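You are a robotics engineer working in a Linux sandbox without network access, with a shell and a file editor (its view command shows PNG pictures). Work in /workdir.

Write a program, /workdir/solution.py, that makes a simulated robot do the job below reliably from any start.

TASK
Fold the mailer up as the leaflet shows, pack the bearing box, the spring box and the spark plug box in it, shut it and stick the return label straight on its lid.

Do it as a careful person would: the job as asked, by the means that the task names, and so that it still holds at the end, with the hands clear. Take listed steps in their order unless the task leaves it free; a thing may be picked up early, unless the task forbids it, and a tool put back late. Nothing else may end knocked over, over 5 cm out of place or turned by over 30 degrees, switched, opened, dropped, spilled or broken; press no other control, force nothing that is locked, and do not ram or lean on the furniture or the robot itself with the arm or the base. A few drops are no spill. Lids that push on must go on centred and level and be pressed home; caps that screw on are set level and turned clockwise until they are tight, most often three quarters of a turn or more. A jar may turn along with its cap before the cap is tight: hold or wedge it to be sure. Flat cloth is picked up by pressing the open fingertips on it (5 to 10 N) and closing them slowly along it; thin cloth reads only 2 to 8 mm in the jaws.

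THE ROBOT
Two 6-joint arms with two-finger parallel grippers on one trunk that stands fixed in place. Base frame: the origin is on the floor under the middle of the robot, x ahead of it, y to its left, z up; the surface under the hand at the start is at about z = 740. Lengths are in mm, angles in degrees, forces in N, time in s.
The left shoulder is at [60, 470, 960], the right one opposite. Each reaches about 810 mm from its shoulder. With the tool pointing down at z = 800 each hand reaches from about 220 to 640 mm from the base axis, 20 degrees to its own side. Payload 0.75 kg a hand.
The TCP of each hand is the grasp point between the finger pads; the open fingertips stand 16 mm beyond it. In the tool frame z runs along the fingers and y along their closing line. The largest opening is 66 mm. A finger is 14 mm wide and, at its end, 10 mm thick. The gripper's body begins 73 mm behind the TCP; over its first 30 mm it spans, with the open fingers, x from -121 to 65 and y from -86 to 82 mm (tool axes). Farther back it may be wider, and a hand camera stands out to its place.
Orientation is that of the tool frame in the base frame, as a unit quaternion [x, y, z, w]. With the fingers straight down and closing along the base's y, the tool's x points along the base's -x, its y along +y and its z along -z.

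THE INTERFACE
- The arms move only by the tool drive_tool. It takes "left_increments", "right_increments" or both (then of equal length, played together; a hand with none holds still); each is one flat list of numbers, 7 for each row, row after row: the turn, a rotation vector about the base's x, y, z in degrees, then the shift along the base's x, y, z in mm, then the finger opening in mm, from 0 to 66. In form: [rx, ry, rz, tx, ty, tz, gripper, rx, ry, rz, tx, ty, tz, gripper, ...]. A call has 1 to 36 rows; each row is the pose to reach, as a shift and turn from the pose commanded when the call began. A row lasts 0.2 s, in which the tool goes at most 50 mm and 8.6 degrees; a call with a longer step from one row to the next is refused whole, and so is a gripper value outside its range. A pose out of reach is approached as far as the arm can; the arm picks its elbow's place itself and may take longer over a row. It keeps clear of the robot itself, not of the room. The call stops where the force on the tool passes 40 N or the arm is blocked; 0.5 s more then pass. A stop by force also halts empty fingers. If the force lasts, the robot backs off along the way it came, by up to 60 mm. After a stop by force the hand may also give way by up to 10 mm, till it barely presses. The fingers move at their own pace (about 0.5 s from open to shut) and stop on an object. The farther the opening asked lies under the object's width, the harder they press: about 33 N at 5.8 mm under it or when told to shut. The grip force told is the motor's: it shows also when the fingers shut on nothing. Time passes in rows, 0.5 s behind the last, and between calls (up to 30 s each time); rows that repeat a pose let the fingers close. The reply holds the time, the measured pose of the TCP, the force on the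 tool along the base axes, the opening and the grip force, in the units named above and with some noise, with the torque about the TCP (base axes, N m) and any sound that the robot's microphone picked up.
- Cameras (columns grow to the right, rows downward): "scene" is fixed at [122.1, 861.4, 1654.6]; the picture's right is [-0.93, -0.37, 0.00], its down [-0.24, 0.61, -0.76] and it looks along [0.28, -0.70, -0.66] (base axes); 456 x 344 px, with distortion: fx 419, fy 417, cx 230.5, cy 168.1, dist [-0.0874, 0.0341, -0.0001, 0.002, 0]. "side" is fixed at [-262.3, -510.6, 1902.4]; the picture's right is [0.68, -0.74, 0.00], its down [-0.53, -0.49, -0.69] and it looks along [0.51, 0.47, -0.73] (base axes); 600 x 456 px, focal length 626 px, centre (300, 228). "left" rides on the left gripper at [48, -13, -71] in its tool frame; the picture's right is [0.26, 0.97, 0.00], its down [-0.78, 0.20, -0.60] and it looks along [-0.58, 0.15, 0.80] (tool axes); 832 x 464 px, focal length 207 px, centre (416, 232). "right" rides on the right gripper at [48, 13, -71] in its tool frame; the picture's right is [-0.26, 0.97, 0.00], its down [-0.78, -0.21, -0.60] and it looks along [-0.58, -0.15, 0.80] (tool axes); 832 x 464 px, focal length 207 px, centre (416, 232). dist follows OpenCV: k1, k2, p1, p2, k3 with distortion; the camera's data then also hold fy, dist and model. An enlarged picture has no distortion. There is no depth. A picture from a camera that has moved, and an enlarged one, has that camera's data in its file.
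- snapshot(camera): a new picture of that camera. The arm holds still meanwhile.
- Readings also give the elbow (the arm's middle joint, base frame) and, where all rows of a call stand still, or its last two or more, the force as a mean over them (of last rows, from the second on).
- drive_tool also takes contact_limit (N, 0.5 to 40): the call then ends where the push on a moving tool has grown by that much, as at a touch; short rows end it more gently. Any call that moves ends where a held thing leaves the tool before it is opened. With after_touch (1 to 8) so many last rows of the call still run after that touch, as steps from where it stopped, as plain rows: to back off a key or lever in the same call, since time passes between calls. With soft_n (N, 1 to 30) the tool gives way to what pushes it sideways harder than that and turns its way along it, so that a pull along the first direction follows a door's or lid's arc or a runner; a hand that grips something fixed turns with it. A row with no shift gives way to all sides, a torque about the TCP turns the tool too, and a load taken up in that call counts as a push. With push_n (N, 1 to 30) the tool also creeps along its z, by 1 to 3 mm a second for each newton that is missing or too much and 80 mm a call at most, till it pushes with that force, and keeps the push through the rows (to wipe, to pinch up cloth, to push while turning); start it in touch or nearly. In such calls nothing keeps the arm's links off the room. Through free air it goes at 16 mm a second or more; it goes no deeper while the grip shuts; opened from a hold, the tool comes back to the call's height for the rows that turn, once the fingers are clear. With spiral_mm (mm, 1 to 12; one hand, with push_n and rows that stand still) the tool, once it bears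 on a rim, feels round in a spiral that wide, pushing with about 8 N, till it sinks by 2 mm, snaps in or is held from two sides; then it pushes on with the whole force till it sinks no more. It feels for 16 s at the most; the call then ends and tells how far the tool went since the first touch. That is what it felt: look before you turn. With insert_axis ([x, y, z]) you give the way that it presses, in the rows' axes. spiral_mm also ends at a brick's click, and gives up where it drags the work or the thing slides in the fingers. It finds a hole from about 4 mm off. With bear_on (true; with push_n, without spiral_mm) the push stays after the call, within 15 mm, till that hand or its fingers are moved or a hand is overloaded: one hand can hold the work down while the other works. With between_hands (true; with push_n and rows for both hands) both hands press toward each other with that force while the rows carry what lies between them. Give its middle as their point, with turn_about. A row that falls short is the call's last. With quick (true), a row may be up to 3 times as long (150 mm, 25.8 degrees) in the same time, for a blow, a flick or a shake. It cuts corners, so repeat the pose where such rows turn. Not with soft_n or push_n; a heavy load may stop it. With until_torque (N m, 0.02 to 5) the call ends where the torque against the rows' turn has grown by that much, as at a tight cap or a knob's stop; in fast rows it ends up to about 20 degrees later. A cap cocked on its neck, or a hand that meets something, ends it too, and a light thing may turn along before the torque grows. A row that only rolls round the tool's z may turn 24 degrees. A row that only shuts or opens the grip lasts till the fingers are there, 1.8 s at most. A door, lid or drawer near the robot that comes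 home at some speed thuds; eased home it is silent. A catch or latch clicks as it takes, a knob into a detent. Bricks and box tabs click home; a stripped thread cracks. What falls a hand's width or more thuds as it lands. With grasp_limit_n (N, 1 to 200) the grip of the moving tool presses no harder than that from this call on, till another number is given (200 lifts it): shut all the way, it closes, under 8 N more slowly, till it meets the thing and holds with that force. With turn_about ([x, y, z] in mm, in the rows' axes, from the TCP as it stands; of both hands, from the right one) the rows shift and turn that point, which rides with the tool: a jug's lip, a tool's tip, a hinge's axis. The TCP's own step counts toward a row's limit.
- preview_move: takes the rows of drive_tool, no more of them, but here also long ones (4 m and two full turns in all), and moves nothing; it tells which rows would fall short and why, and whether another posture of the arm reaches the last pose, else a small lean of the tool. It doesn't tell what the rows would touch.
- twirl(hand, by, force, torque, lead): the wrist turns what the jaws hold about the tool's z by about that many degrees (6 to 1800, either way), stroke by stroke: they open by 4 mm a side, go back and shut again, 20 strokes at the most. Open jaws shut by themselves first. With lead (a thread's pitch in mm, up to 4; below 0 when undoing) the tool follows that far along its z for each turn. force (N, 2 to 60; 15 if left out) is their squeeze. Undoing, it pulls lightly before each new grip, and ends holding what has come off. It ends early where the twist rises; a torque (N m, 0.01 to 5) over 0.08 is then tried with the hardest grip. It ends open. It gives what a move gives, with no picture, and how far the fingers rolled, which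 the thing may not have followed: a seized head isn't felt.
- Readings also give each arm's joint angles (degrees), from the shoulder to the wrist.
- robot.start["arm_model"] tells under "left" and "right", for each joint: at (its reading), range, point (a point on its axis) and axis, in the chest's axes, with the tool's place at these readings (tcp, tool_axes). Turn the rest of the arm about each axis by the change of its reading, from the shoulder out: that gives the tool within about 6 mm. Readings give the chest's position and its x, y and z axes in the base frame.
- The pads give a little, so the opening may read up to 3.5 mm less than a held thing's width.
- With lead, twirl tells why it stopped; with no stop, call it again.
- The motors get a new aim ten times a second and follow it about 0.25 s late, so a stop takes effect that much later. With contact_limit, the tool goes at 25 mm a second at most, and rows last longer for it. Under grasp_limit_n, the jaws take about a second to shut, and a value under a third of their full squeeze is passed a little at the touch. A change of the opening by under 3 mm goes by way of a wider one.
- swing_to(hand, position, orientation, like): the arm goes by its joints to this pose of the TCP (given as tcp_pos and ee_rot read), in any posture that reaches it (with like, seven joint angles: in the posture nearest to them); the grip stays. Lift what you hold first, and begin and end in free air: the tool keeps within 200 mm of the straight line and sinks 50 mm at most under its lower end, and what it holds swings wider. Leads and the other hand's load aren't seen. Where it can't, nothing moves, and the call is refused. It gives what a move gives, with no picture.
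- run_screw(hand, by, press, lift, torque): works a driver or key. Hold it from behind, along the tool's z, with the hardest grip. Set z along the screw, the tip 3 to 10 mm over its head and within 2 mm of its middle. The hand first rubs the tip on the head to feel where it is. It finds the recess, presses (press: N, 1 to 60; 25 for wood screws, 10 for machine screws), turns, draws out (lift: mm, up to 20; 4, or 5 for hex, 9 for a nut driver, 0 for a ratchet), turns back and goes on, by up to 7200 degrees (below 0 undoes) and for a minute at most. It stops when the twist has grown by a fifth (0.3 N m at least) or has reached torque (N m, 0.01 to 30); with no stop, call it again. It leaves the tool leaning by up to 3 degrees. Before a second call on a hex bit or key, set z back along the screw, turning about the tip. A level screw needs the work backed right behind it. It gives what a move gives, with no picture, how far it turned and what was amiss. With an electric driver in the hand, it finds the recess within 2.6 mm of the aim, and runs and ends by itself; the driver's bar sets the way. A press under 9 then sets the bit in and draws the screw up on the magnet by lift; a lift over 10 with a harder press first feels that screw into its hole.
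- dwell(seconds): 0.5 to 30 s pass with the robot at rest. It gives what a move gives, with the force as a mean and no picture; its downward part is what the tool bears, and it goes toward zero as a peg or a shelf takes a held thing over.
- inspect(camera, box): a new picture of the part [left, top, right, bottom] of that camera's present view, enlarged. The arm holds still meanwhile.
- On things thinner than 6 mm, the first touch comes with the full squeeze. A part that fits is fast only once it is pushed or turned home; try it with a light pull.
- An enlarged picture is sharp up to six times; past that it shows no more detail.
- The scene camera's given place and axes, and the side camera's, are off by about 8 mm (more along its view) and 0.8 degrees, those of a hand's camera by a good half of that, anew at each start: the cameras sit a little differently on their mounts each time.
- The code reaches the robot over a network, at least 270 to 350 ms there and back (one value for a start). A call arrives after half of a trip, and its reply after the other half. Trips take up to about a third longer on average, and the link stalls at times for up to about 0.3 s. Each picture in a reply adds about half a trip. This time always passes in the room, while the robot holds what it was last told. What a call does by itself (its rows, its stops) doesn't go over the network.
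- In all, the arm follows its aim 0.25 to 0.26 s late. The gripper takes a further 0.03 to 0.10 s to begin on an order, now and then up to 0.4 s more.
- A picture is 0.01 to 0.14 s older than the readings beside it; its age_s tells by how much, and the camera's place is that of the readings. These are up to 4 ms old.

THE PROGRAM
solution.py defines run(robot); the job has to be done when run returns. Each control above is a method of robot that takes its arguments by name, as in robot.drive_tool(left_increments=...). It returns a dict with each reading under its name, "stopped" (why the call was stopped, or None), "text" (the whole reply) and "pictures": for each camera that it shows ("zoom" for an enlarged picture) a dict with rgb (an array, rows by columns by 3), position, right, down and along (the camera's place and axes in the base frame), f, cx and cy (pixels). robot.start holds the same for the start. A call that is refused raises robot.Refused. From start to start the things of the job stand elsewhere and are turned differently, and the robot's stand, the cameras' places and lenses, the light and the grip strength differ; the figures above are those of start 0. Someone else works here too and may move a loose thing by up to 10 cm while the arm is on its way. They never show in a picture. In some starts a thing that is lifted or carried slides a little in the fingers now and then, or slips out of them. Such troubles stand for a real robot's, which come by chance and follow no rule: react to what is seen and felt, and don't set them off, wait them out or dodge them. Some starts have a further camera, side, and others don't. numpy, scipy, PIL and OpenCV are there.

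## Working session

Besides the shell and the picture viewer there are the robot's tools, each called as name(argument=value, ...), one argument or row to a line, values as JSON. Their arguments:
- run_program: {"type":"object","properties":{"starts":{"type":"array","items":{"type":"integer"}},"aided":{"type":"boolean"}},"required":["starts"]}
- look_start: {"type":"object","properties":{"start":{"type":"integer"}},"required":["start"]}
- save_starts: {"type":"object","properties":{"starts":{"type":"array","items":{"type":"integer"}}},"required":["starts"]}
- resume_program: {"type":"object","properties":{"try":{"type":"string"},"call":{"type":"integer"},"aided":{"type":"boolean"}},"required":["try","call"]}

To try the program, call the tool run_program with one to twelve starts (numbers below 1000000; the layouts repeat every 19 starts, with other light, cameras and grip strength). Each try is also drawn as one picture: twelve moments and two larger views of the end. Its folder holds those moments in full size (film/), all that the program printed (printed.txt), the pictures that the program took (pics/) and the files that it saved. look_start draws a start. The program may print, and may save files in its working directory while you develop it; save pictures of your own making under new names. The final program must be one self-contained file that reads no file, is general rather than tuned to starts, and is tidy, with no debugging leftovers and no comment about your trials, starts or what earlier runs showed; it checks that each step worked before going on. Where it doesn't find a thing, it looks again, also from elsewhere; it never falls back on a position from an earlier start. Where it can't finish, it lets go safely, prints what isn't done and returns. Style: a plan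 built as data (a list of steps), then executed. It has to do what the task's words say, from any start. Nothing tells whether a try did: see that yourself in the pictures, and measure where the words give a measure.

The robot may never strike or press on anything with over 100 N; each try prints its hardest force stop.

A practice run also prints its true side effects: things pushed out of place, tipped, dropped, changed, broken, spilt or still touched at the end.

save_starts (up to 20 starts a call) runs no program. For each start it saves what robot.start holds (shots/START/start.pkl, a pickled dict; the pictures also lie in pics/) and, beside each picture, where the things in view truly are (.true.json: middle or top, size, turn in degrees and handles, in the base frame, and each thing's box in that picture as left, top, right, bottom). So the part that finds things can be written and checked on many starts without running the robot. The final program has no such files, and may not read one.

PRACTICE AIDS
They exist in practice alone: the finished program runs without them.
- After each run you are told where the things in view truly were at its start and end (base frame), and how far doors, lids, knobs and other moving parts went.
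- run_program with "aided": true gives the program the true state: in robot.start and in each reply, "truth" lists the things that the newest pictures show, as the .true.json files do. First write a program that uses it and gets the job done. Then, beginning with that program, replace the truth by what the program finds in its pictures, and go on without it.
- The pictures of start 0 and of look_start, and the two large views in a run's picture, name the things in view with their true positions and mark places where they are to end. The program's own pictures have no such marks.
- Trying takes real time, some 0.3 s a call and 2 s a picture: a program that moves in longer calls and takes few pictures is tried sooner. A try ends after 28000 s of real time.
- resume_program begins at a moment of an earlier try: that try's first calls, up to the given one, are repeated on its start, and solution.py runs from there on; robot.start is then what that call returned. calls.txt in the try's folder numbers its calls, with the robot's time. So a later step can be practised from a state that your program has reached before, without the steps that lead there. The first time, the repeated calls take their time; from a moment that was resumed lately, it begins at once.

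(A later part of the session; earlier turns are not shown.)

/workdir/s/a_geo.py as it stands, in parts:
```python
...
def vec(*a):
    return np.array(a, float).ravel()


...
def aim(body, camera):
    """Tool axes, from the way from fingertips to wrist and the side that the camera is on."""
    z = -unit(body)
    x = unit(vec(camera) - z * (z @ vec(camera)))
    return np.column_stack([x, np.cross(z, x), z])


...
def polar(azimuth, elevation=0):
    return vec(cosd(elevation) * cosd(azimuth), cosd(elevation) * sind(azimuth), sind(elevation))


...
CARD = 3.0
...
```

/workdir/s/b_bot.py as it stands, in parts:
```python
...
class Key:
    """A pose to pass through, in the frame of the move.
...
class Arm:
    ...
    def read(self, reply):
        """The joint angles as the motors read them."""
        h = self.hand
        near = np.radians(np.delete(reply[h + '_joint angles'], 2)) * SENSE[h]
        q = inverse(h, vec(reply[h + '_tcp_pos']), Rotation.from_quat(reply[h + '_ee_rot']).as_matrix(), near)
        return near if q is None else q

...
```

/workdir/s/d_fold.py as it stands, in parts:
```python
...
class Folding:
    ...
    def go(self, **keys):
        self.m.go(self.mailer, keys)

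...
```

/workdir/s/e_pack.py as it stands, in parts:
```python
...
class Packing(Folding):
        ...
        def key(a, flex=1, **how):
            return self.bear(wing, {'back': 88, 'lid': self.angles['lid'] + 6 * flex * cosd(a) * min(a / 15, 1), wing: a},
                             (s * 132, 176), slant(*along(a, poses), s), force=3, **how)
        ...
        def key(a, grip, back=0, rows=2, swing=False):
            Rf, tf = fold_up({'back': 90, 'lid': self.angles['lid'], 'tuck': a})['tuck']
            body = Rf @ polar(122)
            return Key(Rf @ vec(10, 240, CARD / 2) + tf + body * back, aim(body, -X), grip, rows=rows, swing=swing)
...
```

```bash
cd /workdir; cat s/d_fold.py s/e_pack.py
```

```text
# ---------------------------------------------------------------- folding

HOME = (345, 50, -90)
PRESS = 26.0


def along(a, points):
    """Linear interpolation in a table of {angle: value}."""
    return vec([np.interp(a, list(points), column) for column in np.array([vec(v) for v in points.values()]).T])


class Flap:
    """A flap on a level hinge, as the flank of the shut fingers lifts it by its edge.

    hinge: a point on the hinge; way: where the flap points when flat; reach: from there to the edge;
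    stiff: the force that bends it; tilt: {angle: the hand's lean}; camera: the side that the camera is on.
    """

    def __init__(self, hinge, way, reach, stiff, tilt, camera):
        self.hinge, self.way, self.reach = vec(*hinge, CARD / 2), way, reach
        self.stiff, self.tilt, self.camera = stiff, tilt, camera

    def key(self, a, depth=0, gap=0, rise=0, squeeze=0, bend=0, down=0, rows=2, swing=False):
        """The edge lies `depth` up the flank; once the flap leans over, the fingertip bears on its face."""
        out, round_ = self.way * cosd(a) + Z * sind(a), Z * cosd(a) - self.way * sind(a)
        R = aim(lean(*along(a, self.tilt)), self.camera)
        flank = -np.sign(R[:, 1] @ self.way)
        over = (R[:, 1] * flank * FLANK - R[:, 2]) @ round_ < 0
        r, depth = (self.reach - depth, 0) if over else (self.reach, depth)
        return Key(self.hinge + out * r - round_ * CARD / 2 + self.way * gap + Z * rise, R, 0,
                   (round_ * bend - out * squeeze) * self.stiff - Z * down, rows,
                   (0, flank * (FINGER + FLANK * depth), -depth), swing)


LID_FLAP = Flap((-113, 56.5), Y, 158, 1.8, {0: (-4, -8), 25: (-13, 0), 50: (-20, 12), 80: (-26, 14)}, -X + Y * 0.3)


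class Folding:
    """The moves on the mailer. Poses are in its frame: x to its right, y toward the lid, z up from the table."""

    def go(self, **keys):
        self.m.go(self.mailer, keys)

    def where(self, hand):
        p, R = self.m.arms[hand].tips()
        return self.mailer.into(p), self.mailer.R.T @ R

    def parked(self, hand, grip=0):
        s = SIDE[hand]
        return Key((s * 250, -40, 170), aim(lean(s * 10, -5), X * s + Y * 0.3), grip, swing=True)

    def hold(self, hand, spot, tilt, camera):
        """Press the blank to the table at this spot."""
        body, p = lean(*tilt), vec(*spot, CARD + 1.5)
        R = aim(body, camera)
        return [Key((SIDE[hand] * 190, -25, 110), R, 0, swing=True), Key(p + body * 80 + Z * 8), Key(p + Z * 8),
                Key(p, rows=2), Key(p, push=-Z * PRESS, rows=3)]

    def release(self, hand):
        p, R = self.where(hand)
        return [Key(rows=2), Key(p + Z * 12, rows=2), Key(p + Z * 12 - R[:, 2] * 80), Key((SIDE[hand] * 190, -25, 110))]

    def clamp(self, hand, x=42, tilt=36):
        """Take the front wall in the jaws and press the tray to the table with it."""
        s = SIDE[hand]
        body = lean(s * tilt, 0)
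        p, R = vec(s * x, -56.5, 45), aim(body, -s * X)
        return [Key((s * 190, -100, 150), R, 44, swing=True), Key(p + body * 70 - Y * 44), Key(p + body * 50 - Y * 4), Key(p - Y * 4),
                Key(p, grip=0, rows=5), Key(rows=2), Key(push=-Z * 15, rows=3)]

    def unclamp(self, hand):
        p, R = self.where(hand)
        return [Key(rows=3), Key(grip=24, rows=3), Key(p - R[:, 2] * 50, rows=4), Key(p - R[:, 2] * 70 - Y * 44),
                Key((SIDE[hand] * 190, -100, 150)), self.parked(hand)]

    def both(self, hand, keys, inward=0):
        """Play these keys while the holding hand takes up their sideways push."""
        press = Z * self.m.arms[OTHER[hand]].push[2] + inward
        self.go(**{hand: keys, OTHER[hand]: [Key(push=press - k.push * (0.8, 0.8, 0), rows=k.rows) for k in keys]})

    def drag(self, goal, spots):
        """Slide the blank to this place under two fingertips, each on the one of these spots farthest to its side."""
        start = self.mailer
        spin, shift = wrap(goal.yaw - start.yaw), goal.origin - start.origin
        n = int(np.hypot(np.linalg.norm(shift) / 4.5, spin / 1.3)) + 3
        frames = [Frame(*(start.origin + shift * t)[:2], start.yaw + spin * t) for t in np.linspace(0, 1, n)]
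        paths = [np.array([f.out((*spot, CARD + 3.5)) for f in frames]) for spot in spots]
        keys = {}
        for hand, s in SIDE.items():
            path = max(paths, key=lambda p: -s * p[:, 1].mean() - 5 * max(0, 245 - p[:, 0].min(), p[:, 0].max() - 520))
            R = aim(lean(3, -s * 25), -X)
            keys[hand] = ([Key(path[0] + Z * 10, R, 0), Key(path[0], rows=2), Key(path[0], push=-Z * 20, rows=3)]
                          + [Key(b, push=unit(b - a + 1e-6) * 11 - Z * 20, rows=1) for a, b in zip(path, path[1:])])
            keys[hand] += [Key(path[-1], push=keys[hand][-1].push, rows=2), Key(path[-1], rows=3), Key(path[-1] + Z * 80)]
        self.m.go(WORLD, {h: [Key(k[0].p + Z * 80, k[0].R, 0, swing=True)] for h, k in keys.items()})
        self.m.go(WORLD, keys)
        self.mailer = goal

    def nick(self, hand, flap, squeeze, angle=34):
        """Slide the fingertip along the table up to the edge and lift it by friction, so that it stays a little up."""
        self.go(**{hand: [flap.key(0, gap=8, rise=60, rows=None, swing=True), flap.key(0, gap=8, rise=8, rows=None),
                          flap.key(0, gap=6, rise=2), flap.key(0, gap=5, down=3)]})
        self.both(hand, [flap.key(0, squeeze=squeeze / 2, down=3, rows=3), flap.key(0, squeeze=squeeze, down=2, rows=2),
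                         flap.key(0, squeeze=squeeze)]
                  + [flap.key(a, squeeze=squeeze, bend=min(a / 14, 1)) for a in angle * vec(0.08, 0.18, 0.32, 0.5, 0.75, 1)]
                  + [flap.key(angle * 0.7, squeeze=squeeze * 0.7, bend=0.6), flap.key(angle * 0.45, squeeze=0.5),
                     flap.key(angle * 0.45, gap=12)])

    def carry(self, hand, flap, start, end, depth, squeeze=2.5):
        """Reach down behind the raised edge and bend the flap on to this angle."""
        self.go(**{hand: [flap.key(start, depth, gap=12, rows=None)]})
        self.both(hand, [flap.key(start, depth, squeeze=squeeze / 2, rows=3)]
                  + [flap.key(a, depth, squeeze=squeeze * np.interp(a, (35, 75), (1, 0)), bend=min((a - start) / 25, 1))
                     for a in np.linspace(start, end, int((end - start) / 11) + 2)[1:]])

    def ease(self, hand, flap, start, end, depth):
        """Let the flap come back to rest against the finger, and leave it."""
        self.both(hand, [flap.key(a, depth, rows=1) for a in np.linspace(start, end, int((start - end) / 9) + 2)[1:]]
                  + [flap.key(end, depth, gap=12), flap.key(end, depth, gap=15, rise=depth + 25)])

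    def front_wall(self):
        self.go(left=self.hold('left', (20, 26), (-15, 13), X), right=[self.parked('right')])
        flap = Flap((88, -56.5), -Y, 63, 4.5, {0: (0, 10), 34: (3, 8), 60: (9, 5), 100: (18, -5), 143: (18, -12)}, X)
        self.nick('right', flap, 2.7)
        self.check()
        self.carry('right', flap, 11, 100, 9)
        self.ease('right', flap, 100, 45, 9)
        self.check()

    def back_wall(self):
        self.go(left=self.release('left') + [self.parked('left')], right=[self.parked('right')])
        self.go(right=self.hold('right', (0, -1), (11, -9), Y))
        flap = LID_FLAP
        self.nick('left', flap, 3.8, 40)
        self.check()
        self.carry('left', flap, 5.5, 84, 12, 2.2)
        self.check()
        self.ease('left', flap, 84, 30, 12)
        self.check()

    def bear(self, panel, angles, spot, R, gap=0, force=2, rows=2, beside=()):
        """The shut fingers bear on the outer face of a panel, or of those beside it, with their tips at this spot."""
        placed = fold_up(angles)
        Rf, tf = placed[panel]
        p, normal = Rf @ vec(*spot, 0) + tf, Rf[:, 2]
        off = stand_off(p, R, np.vstack([FACES[name] @ placed[name][0].T + placed[name][1] for name in (panel, *beside)]), -normal)
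        return Key(p - normal * (off + gap), R, 0, normal * (0 if gap else force), rows)

    def set_back_wall(self):
        self.go(right=self.release('right')[:3] + self.hold('right', (205, 0), (20, 0), -X))
        rest = self.angles['back']
        start = LID_FLAP.key(rest, 13, gap=12, rows=None)

        def key(a, bend=1, **how):
            x, y, bent, force, *tilt = along(a, {90: (-114, 198, 8, 2, -32, 22), 105: (-104, 176, 7, 2.5, -40, 24),
                                                 120: (-88, 148, 5, 3, -44, 26), 134: (-72, 112, 0, 5, -38, 24),
                                                 140: (-70, 109, 0, 5.5, -34, 20), 144: (-70, 109, 0, 10, -33, 19)})
            return self.bear('back', {'back': a, 'lid': bent * bend}, (x, y), aim(lean(*tilt), LID_FLAP.camera),
                             force=force, beside=['lid', 'left wing'], **how)
        self.go(left=[Key(start.p + (-30, 10, 40), start.R, 0, swing=True), start])
        self.both('left', [LID_FLAP.key(a, 13, squeeze=np.interp(a, (35, 75), (1, 0)), bend=(a - rest) / (85 - rest))
                           for a in np.linspace(rest, 85, 7)] + [key(a) for a in (92, 100, 107, 114, 120, 125, 130, 134, 140, 144)])
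        self.check()
        self.m.wait(15)
        end = key(82, 0, gap=12)
        self.go(left=[key(a, 0, gap=1, rows=1) for a in np.linspace(142, 88, 11)] + [end, Key(end.p + (-90, 0, 30)), self.parked('left')])
        self.check()

    def nudge_back_wall(self, hand):
        """Folding the ears has pushed the back wall out: stand it up again."""
        s = SIDE[hand]

        def key(a, **how):
            return self.bear(f'{hand} wing', {'back': a, 'lid': 3}, (s * 122, 178), slant(9, 20, 5, s), force=1, **how)
        start, end = key(66, gap=8), key(82, gap=8, rows=4)
        self.go(**{hand: [Key(start.p + (s * 90, 0, 30), start.R, 0, swing=True), start] + [key(a) for a in (72, 80, 88, 93, 93)]
                   + [end, Key(end.p + (s * 90, 0, 30)), self.parked(hand)]})
        self.check()

    def set_front_wall(self):
        flap = Flap((45, -56.5), -Y, 63, 4.5, {45: (-10, 3), 75: (-15, 0), 100: (-15, -11), 125: (-15, -24), 151: (-20, -32)}, -X)
        rest = self.angles['front']
        start = flap.key(rest, 10, gap=12, rows=None)
        self.go(left=[Key(start.p + (-130, 10, 90), start.R, 0, swing=True), Key(start.p + (0, 0, 50), at=start.at), start])
        self.both('left', [flap.key(a, 10, bend=np.interp(a, (rest, 100, 140, 151), (0.1, 1, 1, 1.7)),
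                                    squeeze=np.interp(a, (40, 80), (0.5, 0))) for a in np.linspace(rest, 151, 12)])
        self.check()
        self.m.wait(15)
        self.ease('left', flap, 151, 80, 10)
        self.check()

    def fold_ear(self, hand, wall, angle=155):
        s, w, ear = SIDE[hand], 1 if wall == 'back' else -1, f'{hand} {wall} ear'
        poses = {'front': {0: (-1, 47, 50), 80: (-12, 48, 3), 155: (0, 43, 21)},
                 'back': {0: (0, 42, -60), 80: (-20, 42, 6), 155: (-21, 37, -3)}}[wall]

        def key(a, **how):
            return self.bear(ear, {**self.angles, ear: a}, (s * (138 - w * 4), w * 74), slant(*along(a, poses), s), **how)
        start = key(self.angles.get(ear, 0), gap=10)
        self.go(**{hand: [Key(start.p + (s * 50, 0, 60), start.R, 0, swing=True), Key(start.p + (s * 20, 0, 10)), start]
                   + [key(a) for a in np.linspace(0, angle, 12)]})
        self.check()
        self.m.wait(15)
        end = key(80, gap=12)
        self.go(**{hand: [key(a, gap=2, rows=1) for a in np.linspace(angle, 85, 8)] + [end, Key(end.p + (s * 60, 0, 30))]})
        self.check()

    def hook_side(self, hand):
        s = SIDE[hand]
        self.nick(hand, Flap((s * 169.7, -2), s * X, 63.3, 2.5, {0: (-s * 9, 0), 52: (-s * 7, 0)}, Y), 4, 52)
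        self.check()

    def side_key(self, hand, outer, top, inner, reach, tilt, grip=0, force=0, squeeze=0, gap=0, rows=2):
        """The inner finger bears on the inner wall, its tip `reach` from that wall's hinge."""
        s, total = SIDE[hand], outer + top + inner
        Rf, tf = fold_up({f'{hand} outer': outer, f'{hand} top': top, f'{hand} inner': inner})[f'{hand} inner']
        R = turn(Y * s * tilt) @ aim(lean(0, -12), Y)
        depth = 60 - reach if total + tilt < 105 else 0
        flank = (FINGER + FLANK * depth) * np.interp(total + tilt, (170, 190), (1, 0))
        p = Rf @ vec(s * (173.1 + reach + depth), -4, 0) + tf + X * s * gap
        return Key(p, R, grip, Rf[:, 2] * force - Rf[:, 0] * s * squeeze, rows,
                   (0, -s * np.sign(R[0, 1]) * (grip / 2 + flank), -depth))

    def side_path(self, hand, table, rows=2):
        return [self.side_key(hand, *row, rows=rows) for (a, _), (b, n) in zip(table, table[1:])
                for row in np.linspace(a, b, n + 1)[1:]]

    def raise_side(self, hand):
        s = SIDE[hand]
        start = self.side_key(hand, 0, 5, 11, 50, 4, gap=12, rows=None)
        self.go(**{hand: [start]})
        self.both(hand, self.side_path(hand, [((0, 5, 11, 50, 4, 0, 0, 0), 0), ((0, 5, 11, 50, 4, 0, 0, 6), 2),
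                                              ((0, 18, 26, 50, 6, 0, 2, 5), 4), ((12, 20, 26, 50, 10, 0, 2, 3), 3),
                                              ((45, 22, 24, 49, 16, 0, 2, 1), 4)]))
        self.check()
        self.both(hand, self.side_path(hand, [((45, 22, 24, 49, 16, 0, 2, 1), 0), ((86, 26, 24, 36, 18, 56, 3, 0), 6)]))
        self.check()

    def roll_side(self, hand):
        s = SIDE[hand]
        path = [((86, 26, 24, 36, 18, 56, 3), 0), ((91, 50, 26, 38, 18, 56, 4), 3),
                ((91, 80, 28, 42, 12, 56, 3.5), 3), ((90, 90, 48, 45, 4, 44, 3.5), 3), ((90, 88, 70, 45, -2, 30, 4), 3)]
        self.go(**{hand: self.side_path(hand, path)})
        self.check()

        def key(tilt, grip, rows=3):
            return Key((s * 100, -5, 36), turn(Y * s * tilt) @ aim(lean(0, -12), Y), grip, rows=rows, at=(0, 0, -14))
        self.go(**{hand: [key(2, 15), key(5, 0), key(5, 0, 1), key(-9, 0, 5), key(-9, 0, 2), key(-3, 9), key(0, 13), key(0, 30)]})
        self.check()

    def seat_side(self, hand):
        """Press on the fold till the tabs are home."""
        s = SIDE[hand]
        p, R = vec(s * 99, -6, 67.5), aim(lean(0, -12), Y)
        self.go(**{hand: [Key(p + (s, 0, 22), R), Key(p + Z * 15, grip=0, rows=4), Key(p + Z * 3, rows=3), Key(p, push=-Z * 28, rows=6),
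                          Key(push=-Z * 28, rows=6), Key(p + Z * 2, rows=3), Key(p + (s * 20, 0, 50)), self.parked(hand)]})
        self.check()


# ---------------------------------------------------------------- packing and shutting

BOXES = {'bearing box': (54, 54, 19), 'spring box': (75, 46, 18), 'spark plug box': (88, 24, 22)}
SLOTS = {'bearing box': (-41, 7, 0), 'spring box': (45, -7, 0), 'spark plug box': (4, 0, 7)}
BOX_GRIP = aim(lean(-16, 0), X)


class Packing(Folding):

    def grip_height(self, name):
        return BOXES[name][2] - 12

    def pick(self, name, place):
        """Lift a box that lies at this place, its length along x."""
        p = vec(0, 0, self.grip_height(name))
        places = [Frame(*place.origin[:2], place.yaw + a) for a in range(0, 360, 90 if name == 'bearing box' else 180)]
        place = max(places, key=lambda f: leeway(inverse('left', f.out(p + Z * TIP), f.R @ BOX_GRIP)))
        self.m.go(place, {'left': [Key(p + Z * 90, BOX_GRIP, 66, swing=True), Key(p + Z * 25), Key(p, rows=3), Key(p, grip=0, rows=4),
                                   Key(rows=2), Key(p + Z * 110)]})

    def pack(self, name):
        x, tilt, drop = SLOTS[name]
        width = BOXES[name][1]
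        R = turn(Y * tilt) @ turn(Z * 90) @ BOX_GRIP
        p = vec(x, 4, CARD + self.grip_height(name) + drop + abs(sind(tilt)) * width / 2)
        above = vec(x / 2, -4, 105)
        self.m.go(self.mailer, {'left': [Key((-300, -50, 130), R, swing=True), Key(above), Key(p + (-x / 10, 0, 25)), Key(p, rows=4)]},
                  carrying=True)
        self.check()
        self.go(left=[Key(rows=1), Key(grip=width + 7, rows=3), Key(rows=1), Key(p + (-x / 8, 0, 30), rows=3), Key(above), Key((-250, -40, 130))])
        self.check()

    def fold_wing(self, hand, angle=146):
        s, wing = SIDE[hand], f'{hand} wing'
        poses = {0: (1, 27, -4), 80: (-15, 42, -5), 156: (-25, 36, -15)}

        def key(a, flex=1, **how):
            return self.bear(wing, {'back': 88, 'lid': self.angles['lid'] + 6 * flex * cosd(a) * min(a / 15, 1), wing: a},
                             (s * 132, 176), slant(*along(a, poses), s), force=3, **how)
        start = key(0, gap=10)
        self.go(**{hand: [Key(start.p + (s * 60, 0, 30), start.R, 0, swing=True), Key(start.p + (s * 20, 0, 10)), start]
                   + [key(a) for a in np.linspace(0, angle, 12)]})
        self.check()
        self.m.wait(15)
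        end = key(80, 0, gap=12)
        self.go(**{hand: [key(a, 0, gap=2, rows=1) for a in np.linspace(angle, 85, 8)] + [end, Key(end.p + (s * 60, 0, 30))]})
        self.check()

    def steady(self, hand):
        """Press on top of a side wall, clear of the lid and its wing."""
        s = SIDE[hand]
        p, R = vec(s * 103, 0, 67.5), aim(lean(s * 38, 0), -s * X)
        return [Key(p + (s * 90, -20, 80), R, 0, swing=True), Key(p + (s * 8, 0, 25)), Key(p + Z * 3, rows=3),
                Key(p, push=(-s * 4, 0, -24), rows=4)]

    def tuck_key(self, lid, tuck, reach, force, tilt, grip, side=0, gap=0, rows=2):
        """The front fingertip bears on the tuck, `reach` from its hinge; the other one stands over the lid."""
        back = np.interp(tuck, (75, 95), (91, 84.5))
        Rf, tf = fold_up({'back': back, 'lid': lid + 90 - back, 'tuck': tuck})['tuck']
        R, normal = aim(lean(side, tilt), -X), Rf[:, 2]
        front = -np.sign(R[1, 1])
        edge = vec(5 * np.tanh(8 * normal @ R[:, 0]), front * (grip / 2 + 7 * np.clip(front * 8 * normal @ R[:, 1], 0, 1)), 0)
        return Key(Rf @ vec(np.interp(lid, (0, 50), (20, 42)), 229.5 + reach, -gap) + tf, R, grip, normal * force, rows, edge)

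    def shut_with(self, table):
        self.both('left', [self.tuck_key(*row) for (a, _), (b, n) in zip(table, table[1:]) for row in np.linspace(a, b, n + 1)[1:]], -4 * X)

    def look(self):
        self.m.wait(0.5)
        self.check(('right', 'scene'))

    def crease_tuck(self):
        """Slip the jaws over the tuck and turn them about its hinge."""
        def key(a, grip, back=0, rows=2, swing=False):
            Rf, tf = fold_up({'back': 90, 'lid': self.angles['lid'], 'tuck': a})['tuck']
            body = Rf @ polar(122)
            return Key(Rf @ vec(10, 240, CARD / 2) + tf + body * back, aim(body, -X), grip, rows=rows, swing=swing)
        self.go(left=[key(0, 44, 75, None, True), key(0, 44, rows=5), key(0, 7, rows=3)] + [key(a, 7) for a in np.linspace(0, 100, 11)])
        self.look()
        self.m.wait(4)
        self.go(left=[key(a, 7, rows=1) for a in np.linspace(94, 52, 8)] + [key(52, 30, rows=3), key(52, 30, 75, 4)])
        self.look()

    def close_lid(self):
        rest = self.angles['tuck']
        start = self.tuck_key(0, rest, 35, 0, 5, 66, -28, gap=15, rows=None)
        self.go(left=[Key(start.p + (0, -25, 45), start.R, 66, at=start.at), start])
        self.shut_with([((0, rest, 35, 0, 5, 66, -28), 0), ((13, 64, 35, 2.5, 0, 66, -26), 3), ((30, 74, 34, 3.5, -12, 66, -24), 3)])
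        self.look()

    def tuck_in(self):
        path = [((30, 74, 34, 3.5, -12, 66, -24), 0), ((45, 90, 33, 5, -24, 48, -22), 3),
                ((55, 107, 33, 6, -30, 37, -22), 3), ((69, 103, 32, 4.5, -28, 37, -22), 3)]
        for i in range(3):
            self.shut_with(path[i:i + 2])
            self.look()

    def lid_key(self, lid, tilt, grip, force=1, drag=0, gap=0, rows=2):
        """The rear fingertip bears on the lid."""
        Rf, tf = fold_up({'back': 86, 'lid': lid + 4})['lid']
        R = aim(lean(-22, tilt), -X)
        return Key(Rf @ vec(42, 204, -gap) + tf, R, grip, Rf[:, 2] * force + Rf[:, 1] * drag, rows, (0, np.sign(R[1, 1]) * grip / 2, 0))

    def press_lid(self):
        self.both('left', [self.lid_key(71, -12, 44, rows=3), self.lid_key(74, -5, 66, rows=3)], -4 * X)
        self.look()
        self.both('left', [self.lid_key(a, -5, 66, 3) for a in (79, 84, 89)] + [self.lid_key(91, -5, 66, 12, 5, rows=4)], -4 * X)
        self.look()
        self.m.wait(15)
        self.both('left', [self.lid_key(90, -5, 66, 0), self.lid_key(90, -5, 66, 0, gap=10), self.lid_key(90, -5, 66, 0, gap=60)], -4 * X)
        self.go(left=[self.parked('left')], right=self.release('right')[:3] + [self.parked('right')])
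        self.check()
```

```bash
cd /workdir; cat s/x_dev.py s/x_steps.py s/x_run.py w/mk.py w/dry.py w/t3.py w/t.py
```

```text
# ---- dev harness
import pickle, sys
np.set_printoptions(precision=1, suppress=True, linewidth=200)
CAL={0:[[.8,.44,-.56,-.96,2.9,-.3],[.12,.2,-.14,-.06,.78,-1.0]],13:[[.63,-.13,-.01,-1.37,.07,1.2],[1.22,.15,.03,-2.66,-2.07,2.3]]}
def logs(d):
    out=[]
    with open(d+'/log.pkl','rb') as f:
        while True:
            try: out.append(pickle.load(f))
            except EOFError: return out
TN={'front wall':'front','back wall':'back','lid':'lid','tuck flap':'tuck'}
for _h in HANDS: TN.update({f'{_h} {a}':f'{_h} {b}' for a,b in (('outer wall','outer'),('wall top','top'),('inner wall','inner'),('front ear','front ear'),('back ear','back ear'),('lid wing','wing'))})
def true_angles(T): return {TN[t['name'][7:]]:t['now'] for t in T if 'now' in t and t['name'][7:] in TN}
def short(A): return ' '.join(f"{''.join(w[0] for w in n.split()) if ' ' in n else n}={a:.0f}" for n,a in A.items() if abs(a)>=1.5)
class DevMotion(Motion):
    verbose=True; expect=None
    def start(s,k):
        s.c0=pickle.load(open(f'/workdir/shots/{k}/start.pkl','rb'))['pictures']; s.angles={}
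        if s.reply['time']>0:
            d='/workdir/runs/'+RESUME[0]; t=float([l.split()[1] for l in open(d+'/calls.txt') if l.split()[0]==str(RESUME[1])][0])
            l=min([l for l in logs(d) if 'state' in l],key=lambda l:abs(l['r']['time']-t)); assert abs(l['r']['time']-t)<3
            for h in HANDS: s.arms[h].__dict__.update(l['state'][h])
            s.M=Frame(*l['M']); s.angles=l['angles']
        else:
            for h,o in zip(HANDS,CAL[k]): s.arms[h].offset=np.radians(o); s.settle(h)
    def rec(s,**k):
        with open('log.pkl','ab') as f: pickle.dump(dict(state={h:dict(a.__dict__) for h,a in s.arms.items()},M=(*s.M.origin[:2],s.M.yaw),angles=s.angles,r={k:v for k,v in s.reply.items() if k not in('pictures','arm_model')},**k),f)
    def go(s,frame,keys,**o):
        try: Motion.go(s,frame,keys,**o)
        finally:
            s.rec()
            if s.verbose: print(f"t{s.reply['time']:.0f}",*[f"{h[0]}{frame.into(s.measured(h)[0]).round().astype(int).tolist()} e{(frame.R.T@(s.measured(h)[0]-s.arms[h].tips()[0])).round().astype(int).tolist()}".replace(', ',',')+(f" g{s.opening(h):.0f}" if s.opening(h)>1 else '') for h in keys if keys[h]],*[l for l in s.reply['text'].split('\n') if not l.startswith(('left_','right_','chest','time','stops so')) and 'joints allow' not in l and 'of its own' not in l ])
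    def see(s,cams=('side','scene'),P=(0,20,50),half=190,pose=False):
        T={}
        for cam in cams:
            if cam in HANDS: r=s.robot.snapshot(camera=cam)
            else:
                c=s.c0[cam]; Q=s.M.out(P)-c['position']; z=Q@c['along']; u,v=c['cx']+c['f']*(Q@c['right'])/z,c['cy']+c['f']*(Q@c['down'])/z; d=half*c['f']/z; H,W=c['rgb'].shape[:2]; dx=d*W/H
                r=s.robot.inspect(camera=cam,box=[int(round(x)) for x in (max(0,u-dx),max(0,v-d),min(W,u+dx),min(H,v+d))])
            s.reply={**s.reply,**r}; T.update({t['name']:t for t in r['truth']}); s.rec(pic=r['pictures'],cam=cam)
        A=true_angles(T.values()); s.angles={**s.angles,**A}; m=T.get('mailer')
        if pose and m:
            src,dst=[(0,0)],[m['centre'][:2]]; pl=fold_up(s.angles)
            for t in T.values():
                n=TN.get(t['name'][7:])
                if n and n.split()[-1] in('outer','inner','top','front','back','lid') :
                    R,tt=pl[n]; o=PANELS[n][3]; c=(o.min(0)+o.max(0))/2
                    if n.endswith('inner'): c[0]=np.sign(c[0])*204.3
                    src.append((R@c+tt)[:2]); dst.append(t['centre'][:2])
            a,b=np.array(src)@[1,1j],np.array(dst)@[1,1j]; z=((b-b.mean())*np.conj(a-a.mean())).sum(); z/=abs(z); o=b.mean()-z*a.mean()
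            s.M=Frame(o.real-s.bias[0],o.imag-s.bias[1],np.degrees(np.angle(z))); s.rec()
        print('   ',short(A),'|',(m['centre'],m['yaw'],m['tilt']) if m else '',np.r_[s.M.origin[:2],s.M.yaw] if pose else '')
        return T
    bias=(3.8,-.7)
START = 0
STEPS = [('stage', 'spring box', 400, 440), ('stage', 'spark plug box', 500, 470), ('move', 355, 50, -69), ('park', 'left', 'right'), ('locate',),
         ('front_wall',), ('back_wall',), ('set_back_wall',), ('set_front_wall',), ('leave', 'right'), ('park', 'left', 'right'), ('locate',),
         ('move', 370, 20, -92), ('park', 'left', 'right'), ('locate',),
         ('take', 'left'), ('fold_ear', 'right', 'front'), ('fold_ear', 'right', 'back'), ('drop', 'left'), ('locate',),
         ('take', 'right'), ('fold_ear', 'left', 'front'), ('fold_ear', 'left', 'back'), ('nudge_back_wall', 'left'), ('locate',),
         ('hook_side', 'left'), ('raise_side', 'left'), ('roll_side', 'left'), ('seat_side', 'left'), ('drop', 'right'), ('locate',),
         ('take', 'left'), ('hook_side', 'right'), ('raise_side', 'right'), ('roll_side', 'right'), ('seat_side', 'right'), ('drop', 'left'), ('locate',),
         ('fetch', 'bearing box'), ('fetch', 'spring box'), ('fetch', 'spark plug box'), ('locate',),
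         ('take', 'left', 32, 12), ('fold_wing', 'right'), ('park', 'right'), ('drop', 'left'), ('locate',),
         ('take', 'right', 28, 8), ('fold_wing', 'left'), ('park', 'left'), ('drop', 'right'), ('locate',),
         ('lean_on', 'right'), ('crease_tuck',), ('close_lid',), ('tuck_in',), ('press_lid',),
]


class DevJob(Packing):
    def __init__(s, robot, k):
        s.m = DevMotion(robot); s.m.M = Frame(*{0: (370.2, -21.1, -84), 13: (330.6, 15.8, -88.24)}[k]); s.m.start(k)
    mailer = property(lambda s: s.m.M, lambda s, v: setattr(s.m, 'M', v))
    angles = property(lambda s: s.m.angles)
    def check(s, cams=('side', 'scene'), **k): s.m.see(cams, **k)
    def locate(s): s.m.see(('side', 'scene'), pose=True)
    def move(s, *a): s.drag(Frame(*a), [(203, 0), (-203, 0)])
    def park(s, *hands): s.go(**{h: [s.parked(h)] for h in hands})
    def take(s, h, *a): s.go(**{h: s.clamp(h, *a), OTHER[h]: [s.parked(OTHER[h])]})
    def drop(s, h): s.go(**{h: s.unclamp(h)})
    def leave(s, h): s.go(**{h: s.release(h)})
    def lean_on(s, h): s.go(**{h: s.steady(h)})
    def fetch(s, name):
        t = s.m.see(('side', 'scene'), P=(-400, 100, 0), half=250)[name]
        s.pick(name, Frame(t['centre'][0] - 3.8, t['centre'][1] + .7, t['yaw'])); s.pack(name)
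    def stage(s, name, x, y):
        T = s.m.see(('side', 'scene'), half=330); t = T[name]; c = vec(*t['centre'][:2], 746) - (3.8, -.7, 0)
        R = min((aim(Z, polar(t['yaw'] + k)) for k in (0, 180)), key=lambda R: abs(inverse('left', c + Z * TIP, R)[5]))
        d = vec(x, y, 746)
        s.m.go(WORLD, dict(left=[Key(c + Z * 90, R, 66, swing=True), Key(c), Key(c, grip=0, rows=4), Key(c, rows=2), Key(c + Z * 70), Key(d + Z * 70), Key(d), Key(d, grip=66, rows=3), Key(d + Z * 90)]))
def run(robot):
    j = DevJob(robot, START)
    if FROM: j.locate()
    for i, (name, *args) in list(enumerate(STEPS))[FROM:TO]:
        print('==', i, name, *args); j.m.rec(step=i)
        try: getattr(j, name)(*args)
        except Failed as e: print('FAILED', e); j.check(('side', 'scene')); return
    j.m.rec(step=i + 1)
DevJob.hold_at = lambda s, h, spot, tilt, cam: s.go(**{h: s.hold(h, spot, tilt, cam), OTHER[h]: [s.parked(OTHER[h])]})
import sys,pickle,glob,os
# usage: mk.py FROM TO [run]
fr,to=int(sys.argv[1]),int(sys.argv[2]); head=f'FROM,TO={fr},{to}\n'
if len(sys.argv)>3:
    d=glob.glob('/workdir/runs/'+sys.argv[3]+'*')[0]; L=[]
    with open(d+'/log.pkl','rb') as f:
        while True:
            try: L.append(pickle.load(f))
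            except EOFError: break
    t=[l['r']['time'] for l in L if l.get('step')==fr][0]
    c=min([(abs(float(l.split()[1])-t),int(l.split()[0])) for l in open(d+'/calls.txt') if l[0].isdigit()])[1]
    head+=f'RESUME=({os.path.basename(d)!r},{c})\n'; print('resume',os.path.basename(d),c)
parts=[p for p in sorted(glob.glob('/workdir/s/[a-w]_*.py'))]+['/workdir/s/x_dev.py','/workdir/s/x_steps.py','/workdir/s/x_run.py']
open('/workdir/solution.py','w').write(head+''.join(open(p).read() for p in parts))
import sys
for f in ('a_geo','b_bot','d_fold','e_pack','x_dry'): exec(open(f'/workdir/s/{f}.py').read())
class Job(Packing):
    def __init__(s): s.m=DryMotion(); s.mailer=s.m.M=Frame(*HOME)
    def check(s,*a,**k): pass
j=Job(); m=j.m
def ang(h,H,u,n,off=0,lo=0,hi=180):
    def f(m):
        p=j.where(h)[0]-vec(H); a=np.degrees(np.arctan2(p[2],p@u-9))%360
        return {n:np.clip(a,lo,hi)} if a<200 and np.linalg.norm(p[[0,1,2]]*(abs(u)+Z))<off else {}
    return f
def qof(h,p,R,at=(0,0,0)):
    M=j.mailer; R=M.R@R; return inverse(h,M.out(p)-R@vec(at)-R[:,2]*TIP,R)
def search(f,x0,sd,n=400,seed=0):
    "maximise f (returns dict of clearances) by a soft minimum"
    r=np.random.default_rng(seed)
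    def val(x):
        d=f(x)
        return -1e3 if d is None else -4*np.log(np.exp(-np.clip(list(d.values()),-40,60)/4).sum())
    x=vec(x0); v=val(x); s=1.
    for i in range(n):
        y=x+r.normal(size=len(x))*sd*s*(r.random(len(x))<.6); w=val(y)
        if w>v: x,v=y,w
        s=max(.12,1-i/n)
    d=f(x); print(x.round(0),round(v,1),[(k,round(c)) for k,c in sorted(d.items(),key=lambda i:i[1])[:6]] if d else None); return x
exec(open('/workdir/w/t.py').read())
_t=Packing.tuck_key
def tk(s,lid,tuck,*x,**k):
    r=_t(s,lid,tuck,*x,**k); b=np.interp(tuck, (75, 95), (91, 84.5)); r.a=dict(back=b,lid=lid+90-b,tuck=tuck); return r
Packing.tuck_key=tk
_l=Packing.lid_key
def lk(s,lid,*x,**k):
    r=_l(s,lid,*x,**k); r.a=dict(back=86,lid=lid+4,tuck=np.interp(lid,(70,90),(97,86))); return r
Packing.lid_key=lk
at(377,23,-87)
TRAY={'front':90,'back':88,'lid':1,**{f'{h} {p}':90 for h in HANDS for p in ('outer','top','inner','front ear','back ear','wing')}}
m.angles.update(TRAY); m.wait=lambda t:None
m.limit=-99; j.go(left=[j.parked('left')],right=[j.parked('right')]); j.go(right=j.steady('right')); m.limit=14
_c=clear
clear=lambda *a:{k:v for k,v in _c(*a).items() if k[:2]!=('right','fing')}
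m.angles['tuck']=50; j.crease_tuck(); j.close_lid(); j.tuck_in(); j.press_lid()
ims=[picture(*m.shots[i],s=1.3)[-430:,200:560] for i in (3,4,6,7,8,9,10)]
cv2.imwrite('/workdir/w/a.png',np.vstack([np.hstack(ims[:4]),np.hstack(ims[3:])]))
exec(open('/workdir/w/dry.py').read())
j.angles=m.angles
# the angles follow the keys
_k=Flap.key; cur={}
def key(s,a,*x,**k):
    r=_k(s,a,*x,**k); r.a=cur['f'](a); return r
Flap.key=key
_b=Folding.bear
def bear(s,panel,angles,*x,**k):
    r=_b(s,panel,angles,*x,**k); r.a=dict(angles); return r
Folding.bear=bear
_r=Arm.route
def route(s,frame,keys):
    out=[]; q0,p0,g0=s.q,s.push,s.grip
    for k in keys:
        rows=_r(s,frame,[k]); s.q,s.push,s.grip=rows[-1]; out+=rows
        if hasattr(k,'a'): cur.setdefault('rows',{})[len(out)-1]=k.a
    s.q,s.push,s.grip=q0,p0,g0
    return out
Arm.route=route
_go=DryMotion.go
def go(s,frame,keys,**o):
    cur['rows']={}; cur['i']=0
    def ex(m):
        i=cur['i']; cur['i']+=1; R=cur['rows']
        return {n:np.interp(i,list(R),[v.get(n,0) for v in R.values()]) for n in R[min(R)]} if R and i>=min(R) else {}
    s.expect=ex; _go(s,frame,keys,**o)
DryMotion.go=go
def at(*a): j.mailer=m.M=Frame(*a)
```

```bash
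cd /workdir; cat s/x_dry.py; cat w/t2.py; cat w/cal.py; python3 w/t3.py
```

```text
# offline checker: import after exec of parts
import pickle
np.set_printoptions(precision=1, suppress=True, linewidth=200)
def _samples(poly):
    P=[a+(b-a)*t for a,b in zip(poly,np.roll(poly,-1,0)) for t in np.linspace(0,1,int(np.linalg.norm(b-a)/4)+1,endpoint=False)]
    lo,hi=poly.min(0),poly.max(0)
    P+=[(x,y,1.5) for x in np.arange(lo[0],hi[0],7) for y in np.arange(lo[1],hi[1],7) if cv2.pointPolygonTest(poly[:,:2].astype(np.float32),(float(x),float(y)),False)>0]
    return np.array(P)
SAMP={n:_samples(p[3]) for n,p in PANELS.items()}
_G={}
PN=['fing','fing','rail','cube','d405','wrist']
def gmodel(g):
    g=round(g/2)*2
    if g not in _G:
        out=[]
        for V in gripper_parts(g):
            H=ConvexHull(V); E={tuple(sorted((s[i],s[i-1]))) for s in H.simplices for i in range(3)}
            P=np.array([V[a]+(V[b]-V[a])*t for a,b in E for t in np.linspace(0,1,int(np.linalg.norm(V[a]-V[b])/12)+2)])
            out.append((np.unique(H.equations.round(5),axis=0),P,V))
        _G[g]=out
    return _G[g]
def clear(state,M,angles,skip=()):
    "state: {hand:(q,grip)} -> {(hand,part,thing):distance}"
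    out={}; placed=fold_up(angles); W={}
    cards={n:M.out(SAMP[n]@R.T+t) for n,(R,t) in placed.items()}
    for h,(q,g) in state.items():
        p,R,pts,_=chain(h,q); p=p+R[:,2]*TIP; W[h]=(p,R,gmodel(g),pts); out[h,'joint','limit']=leeway(q)
    for h,(p,R,G,pts) in W.items():
        loc={n:(P-p)@R for n,P in cards.items()}
        for (E,P,V),pn in zip(G,PN):
            def put(k,d): out[h,pn,k]=min(d,out.get((h,pn,k),1e9))
            for n,L in loc.items():
                if pn=='fing' and cards[n][:,2].max()<TABLE+4: continue
                put(n,(L@E[:,:3].T+E[:,3]).max(1).min()-1.5)
            Q=p+P@R.T
            if pn!='fing': put('table',Q[:,2].min()-TABLE)
            put('platform',np.maximum(Q[:,0]-178,Q[:,2]-836).min()); put('leaflet',(635+.25*(Q[:,2]-TABLE)-Q[:,0]).min())
            if h=='left' and 'right' in W:
                p2,R2,G2,pts2=W['right']; L=(Q-p2)@R2
                for (E2,P2,V2),pn2 in zip(G2,PN):
                    put('R'+pn2,max((L@E2[:,:3].T+E2[:,3]).max(1).min(),-99)); put('R'+pn2,((p2+P2@R2.T-p)@R@E[:,:3].T+E[:,3]).max(1).min())
        F=pts[2]+(pts[3]-pts[2])*np.linspace(0,1,8)[:,None]
        out[h,'arm','platform']=np.maximum(F[:,0]-178,F[:,2]-836).min()-42
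    return out
def picture(state,M,angles,s=.75):
    views=[(X,-Y,Z),(X,-Z,-Y),(Y,-Z,X)]; ims=[]
    for k,(a,b,d) in enumerate(views):
        im=np.full((int((480 if k==0 else 330)*s),int(620*s),3),255,np.uint8); o=np.array([310,300 if k<2 else 300])*s
        items=[(p[3]@R.T+t,(90,150,200)) for (n,p),(R,t) in zip(PANELS.items(),fold_up(angles).values())]
        items.append((M.into(block((100,178),(-300,400),(773,836))),(200,200,200)))
        for h,(q,g) in state.items():
            p,R=forward(h,q); p=p+R[:,2]*TIP
            items+=[(M.into(p+V@R.T),(90,200,90) if h=='left' else (220,140,110)) for V in gripper_parts(g)]
        for P,c in sorted(items,key=lambda i:(i[0]@d).mean()):
            uv=(np.c_[P@a,P@b]*s+o).astype(np.int32)
            if c!=(90,150,200): uv=cv2.convexHull(uv)
            ov=im.copy(); cv2.fillPoly(ov,[uv],c); im=cv2.addWeighted(ov,.55,im,.45,0); cv2.polylines(im,[uv],True,(0,0,0),1)
        ims.append(im)
    return np.vstack(ims)
class DryMotion(Motion):
    def __init__(s):
        s.arms={h:Arm(h) for h in HANDS}; s.time=0; s.worst={}; s.shots=[]; s.angles={}; s.M=None; s.expect=None; s.n=0; s.limit=12
        for h,a in s.arms.items():
            a.q=inverse(h,vec(330,-SIDE[h]*300,960),aim(Z,-X)); a.push=np.zeros(3); a.grip=0
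    def go(s,frame,keys,**o):
        routes={h:s.arms[h].route(frame,k) for h,k in keys.items() if k}; n=max(map(len,routes.values())); worst={}; s.n+=1
        for i in range(n):
            for h,r in routes.items(): a=s.arms[h]; a.q,a.push,a.grip=r[min(i,len(r)-1)]
            if s.expect: s.angles.update(s.expect(s))
            st={h:(a.q,a.grip) for h,a in s.arms.items()}
            if s.limit>-50:
                for k,d in clear(st,s.M,s.angles).items():
                    if d<worst.get(k,(s.limit,))[0]: worst[k]=(d,i)
        s.time+=n*.2+.9; s.shots.append((st,s.M,dict(s.angles)))
        if s.limit>-50: print(f"#{len(s.shots)-1} n{n}",' '.join(f"{k[0][0]}.{k[1]}/{k[2].replace('right ','r').replace('left ','l')}={d:.0f}@{i}" for k,(d,i) in sorted(worst.items(),key=lambda x:x[1][0])[:7]))
    def measured(s,h): return s.arms[h].tips()
    def wait(s,t): s.time+=t
    def draw(s,idx,f='/workdir/w/a.png'): cv2.imwrite(f,np.hstack([picture(*s.shots[i]) for i in idx]))
import sys
exec(open('/workdir/w/dry.py').read())
src=open('/workdir/s/x_dev.py').read(); exec(src)
L=logs('/workdir/runs/'+sys.argv[1])
A={}
for l in L:
    if 'pic' not in l: continue
    T={t['name']:t for t in l['r']['truth']}; A.update(true_angles(T.values()))
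    M=Frame(*l['M']); m_=T.get('mailer'); 
    if m_ is None: continue
    M2=Frame(m_['centre'][0]-3.8,m_['centre'][1]+.7,m_['yaw'])
    a=Arm('left'); a.__dict__.update(l['state']['left']); p,R=a.tips(a.read(l['r'])+a.offset)
    p=M2.into(p); R=M2.R.T@R
    Rf,tf=fold_up(A)['tuck']; q=(p-tf)@Rf
    print('%.1f'%l['r']['time'],l['cam'],m_['centre'][:2],m_['yaw'],p,'back %.1f lid %.1f tuck %.1f'%(A.get('back',0),A.get('lid',0),A.get('tuck',0)),'d=%.1f off=%.1f'%(q[1]-229.5,-q[2]))
import sys,pickle,numpy as np,cv2
exec(open('/workdir/w/lib0.py').read()); exec(open('/workdir/w/kin.py').read())
from scipy.optimize import least_squares
from scipy.ndimage import map_coordinates
def logs(d):
    out=[]
    with open(d+'/log.pkl','rb') as f:
        while True:
            try: out.append(pickle.load(f))
            except EOFError: return out
HALF=[(0,-109),(5,-110.3),(9,-114),(10.5,-119.5),(100,-119.5),(100,-117.5),(127,-115),(151.5,-101.5),(151.5,-63),(148.5,-60),(148.4,-57.5),(166,-57.5),(166,-53.5),(233,-50.5),(233,-40),(236,-38),(236,-20),(233,-18),(233,18),(236,20),(236,38),(233,40),(233,50.5),(166,53.5),(166,57.5),(148.4,57.5),(148.5,60),(151.5,63),(151.5,101.5),(127,115),(100,117.5),(100,119.5),(100,122.5),(110,127),(122,136),(135,152),(145,168),(145,203),(92,222),(92,229.5),(87,229.5),(87,265),(84,275),(77,282.5),(66.5,285.5),(0,285.5)]
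def outline(H=HALF):
    H=np.array(H,float); return np.vstack([H,(H[::-1]*[-1,1])[1:-1]])
def samples(poly,step=5,z=3):
    P=[];T=[]
    for a,b in zip(poly,np.roll(poly,-1,0)):
        L=np.linalg.norm(b-a)
        if L<8: continue
        n=int(L/step)
        for t in (np.arange(n)+.5)/n: P.append([*(a+(b-a)*t),z]); T.append([*((b-a)/L),0])
    return np.array(P),np.array(T)
def camRT(c): return np.column_stack([c['right'],c['down'],c['along']]),np.array(c['position'],float)
def withpose(c,R,t): return dict(c,position=t,right=R[:,0],down=R[:,1],along=R[:,2])
def finger_mask(c,p,R,g,grow=9):
    m=np.zeros(c['rgb'].shape[:2],np.uint8)
    for s in (1,-1):
        V=np.array([(x*w,s*(g/2+y),16-d) for d,w,ys in ((0,5,(0,1)),(58,29,(5,26)),(70,29,(6,26))) for x in (1,-1) for y in ys])
        uv=project(c,p+V@R.T); cv2.fillConvexPoly(m,cv2.convexHull(np.clip(uv,-3000,3000).astype(np.int32)),1)
    return cv2.dilate(m,np.ones((2*grow+1,)*2,np.uint8))
def cardness(rgb):
    f=rgb.astype(np.float32); return f[...,0]-f[...,2]*.8
def fit_cam(c,P,T,mask=None,ranges=(30,20,12,8,5,3,3,2)):
    img=cardness(c['rgb']); R0,t0=camRT(c); x=np.zeros(6); H,W=img.shape
    cam=lambda x: withpose(c,Rot.from_rotvec(x[:3]/57.3).as_matrix()@R0,t0+x[3:])
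    for r in ranges:
        im=cv2.GaussianBlur(img,(0,0),max(.6,r/10)); cc=cam(x)
        uv=project(cc,P); t=project(cc,P+T*.5)-uv; n=np.stack([t[:,1],-t[:,0]],1); n/=np.linalg.norm(n,axis=1)[:,None]
        n*=np.sign(((project(cc,P+np.cross(T,[0,0,1])*.5)-uv)*n).sum(1))[:,None]
        ok=((P-cc['position'])@cc['along']>20)&(uv[:,0]>3)&(uv[:,0]<W-4)&(uv[:,1]>3)&(uv[:,1]<H-4)
        s=np.arange(-r-1,r+1.01,.5); S=uv[:,None]+n[:,None]*s[None,:,None]
        v=map_coordinates(im,[S[...,1]-.5,S[...,0]-.5],order=1,mode='nearest'); g=v[:,:-2]-v[:,2:]
        if mask is not None: g[map_coordinates(mask,[S[...,1],S[...,0]],order=0,mode='nearest')[:,1:-1]>0]=0
        k=np.clip((g*np.exp(-.5*(s[1:-1]/r)**2)).argmax(1),1,g.shape[1]-2); i=np.arange(len(k))
        a,b,d=g[i,k-1],g[i,k],g[i,k+1]; off=s[1:-1][k]+.5*np.clip(.5*(a-d)/(a-2*b+d-1e-6),-1,1)
        ok&=b>.35*np.percentile(b[ok],85); q=uv+n*off[:,None]
        res=lambda x: np.r_[((project(cam(x),P[ok])-q[ok])*n[ok]).sum(1),x[:3]/6*r/5,x[3:]/15*r/5]
        o=least_squares(res,x,loss='cauchy',f_scale=max(.3,r/5)); x=o.x
    e=o.fun[:-6]
    return cam(x),x,np.median(abs(e)),(abs(e)<.7).sum(),(P[ok],q[ok],n[ok],e)
def draw(c,poly,z=3):
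    im=c['rgb'][:,:,::-1].copy(); ok=(poly-c['position'])@c['along']>10
    uv=project(c,poly)
    for i in range(len(uv)):
        if ok[i] and ok[i-1]: cv2.line(im,tuple((uv[i]*16-8).astype(int)),tuple((uv[i-1]*16-8).astype(int)),(0,255,0),1,cv2.LINE_AA,4)
    return im
def gtorque(h,q):
    p,R,pts,ax=chain(h,q); e,w=pts[2],pts[3]; s=pts[0]
    ms=[(0.79,s+(e-s)*.85,1),(0.32,e+(w-e)*.35,2),(0.41,e+(w-e)*.85,3),(0.115,w+R[:,2]*47,4),(0.65,w+R[:,2]*95-R[:,0]*12,5)]
    t=np.zeros(6)
    for m,c,j in ms:
        for k in range(j+1): t[k]+=ax[k]@np.cross((c-pts[k])/1000,[0,0,-9.81*m])
    return t
#2 n44 l.fing/tuck=-12@28 l.cube/lwing=-6@43 l.cube/tuck=2@32 l.rail/front=3@43 l.fing/lid=5@22 r.cube/rwing=14@0
#3 n15 l.fing/tuck=-11@5 l.cube/lwing=-4@0 l.cube/tuck=3@10 l.fing/lid=9@0 l.rail/front=12@0 r.cube/rwing=14@0
#4 n15 l.fing/tuck=10@14 r.cube/rwing=13@14
#5 n12 l.fing/tuck=-1@6 r.cube/lid=5@5 r.cube/tuck=8@4 r.cube/rwing=10@4
#6 n6 l.fing/tuck=-3@0 l.fing/lid=8@5
#7 n6 l.fing/tuck=-2@0 l.fing/lid=1@5
#8 n6 l.fing/lid=-2@0 l.fing/tuck=1@0 l.fing/front=3@5
#9 n6 l.fing/lid=-3@1 l.fing/front=5@0 l.fing/tuck=6@0
#10 n10 l.fing/lid=-3@0
#11 n6 l.fing/lid=-1@1
#12 n37 
```

```bash
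cd /workdir; python3 - <<'E'
import re
s=open('s/e_pack.py').read()
s=s.replace("""            body = Rf @ polar(122)
            return Key(Rf @ vec(10, 240, CARD / 2) + tf + body * back, aim(body, -X), grip, rows=rows, swing=swing)
        self.go(left=[key(0, 44, 75, None, True), key(0, 44, rows=5), key(0, 7, rows=3)] + [key(a, 7) for a in np.linspace(0, 100, 11)])""","""            body = Rf @ polar(122 - a * 0.15)
            return Key(Rf @ vec(22, 240, CARD / 2) + tf + body * back, aim(body, -X), grip, rows=rows, swing=swing)
        self.go(left=[key(0, 44, 75, None, True), key(0, 44, rows=5), key(0, 7, rows=3)] + [key(a, 7) for a in np.linspace(0, 94, 11)])""")
s=s.replace("np.linspace(94, 52, 8)","np.linspace(88, 52, 8)")
open('s/e_pack.py','w').write(s)
E
python3 w/t3.py; python3 w/mk.py 52 99 054
```

```text
#2 n45 l.fing/tuck=-12@37 l.cube/tuck=2@30 l.fing/lid=5@21 l.rail/front=12@44 r.cube/rwing=14@0
#3 n15 l.fing/tuck=-11@5 l.cube/tuck=6@9 l.fing/lid=9@7 r.cube/rwing=14@0
#4 n15 l.fing/tuck=10@14 r.cube/rwing=13@14
#5 n12 l.fing/tuck=-1@6 r.cube/lid=5@5 r.cube/tuck=8@4 r.cube/rwing=10@4
#6 n6 l.fing/tuck=-3@0 l.fing/lid=8@5
#7 n6 l.fing/tuck=-2@0 l.fing/lid=1@5
#8 n6 l.fing/lid=-2@0 l.fing/tuck=1@0 l.fing/front=3@5
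#9 n6 l.fing/lid=-3@1 l.fing/front=5@0 l.fing/tuck=6@0
#10 n10 l.fing/lid=-3@0
#11 n6 l.fing/lid=-1@1
#12 n37 
resume 054_start0 229
```

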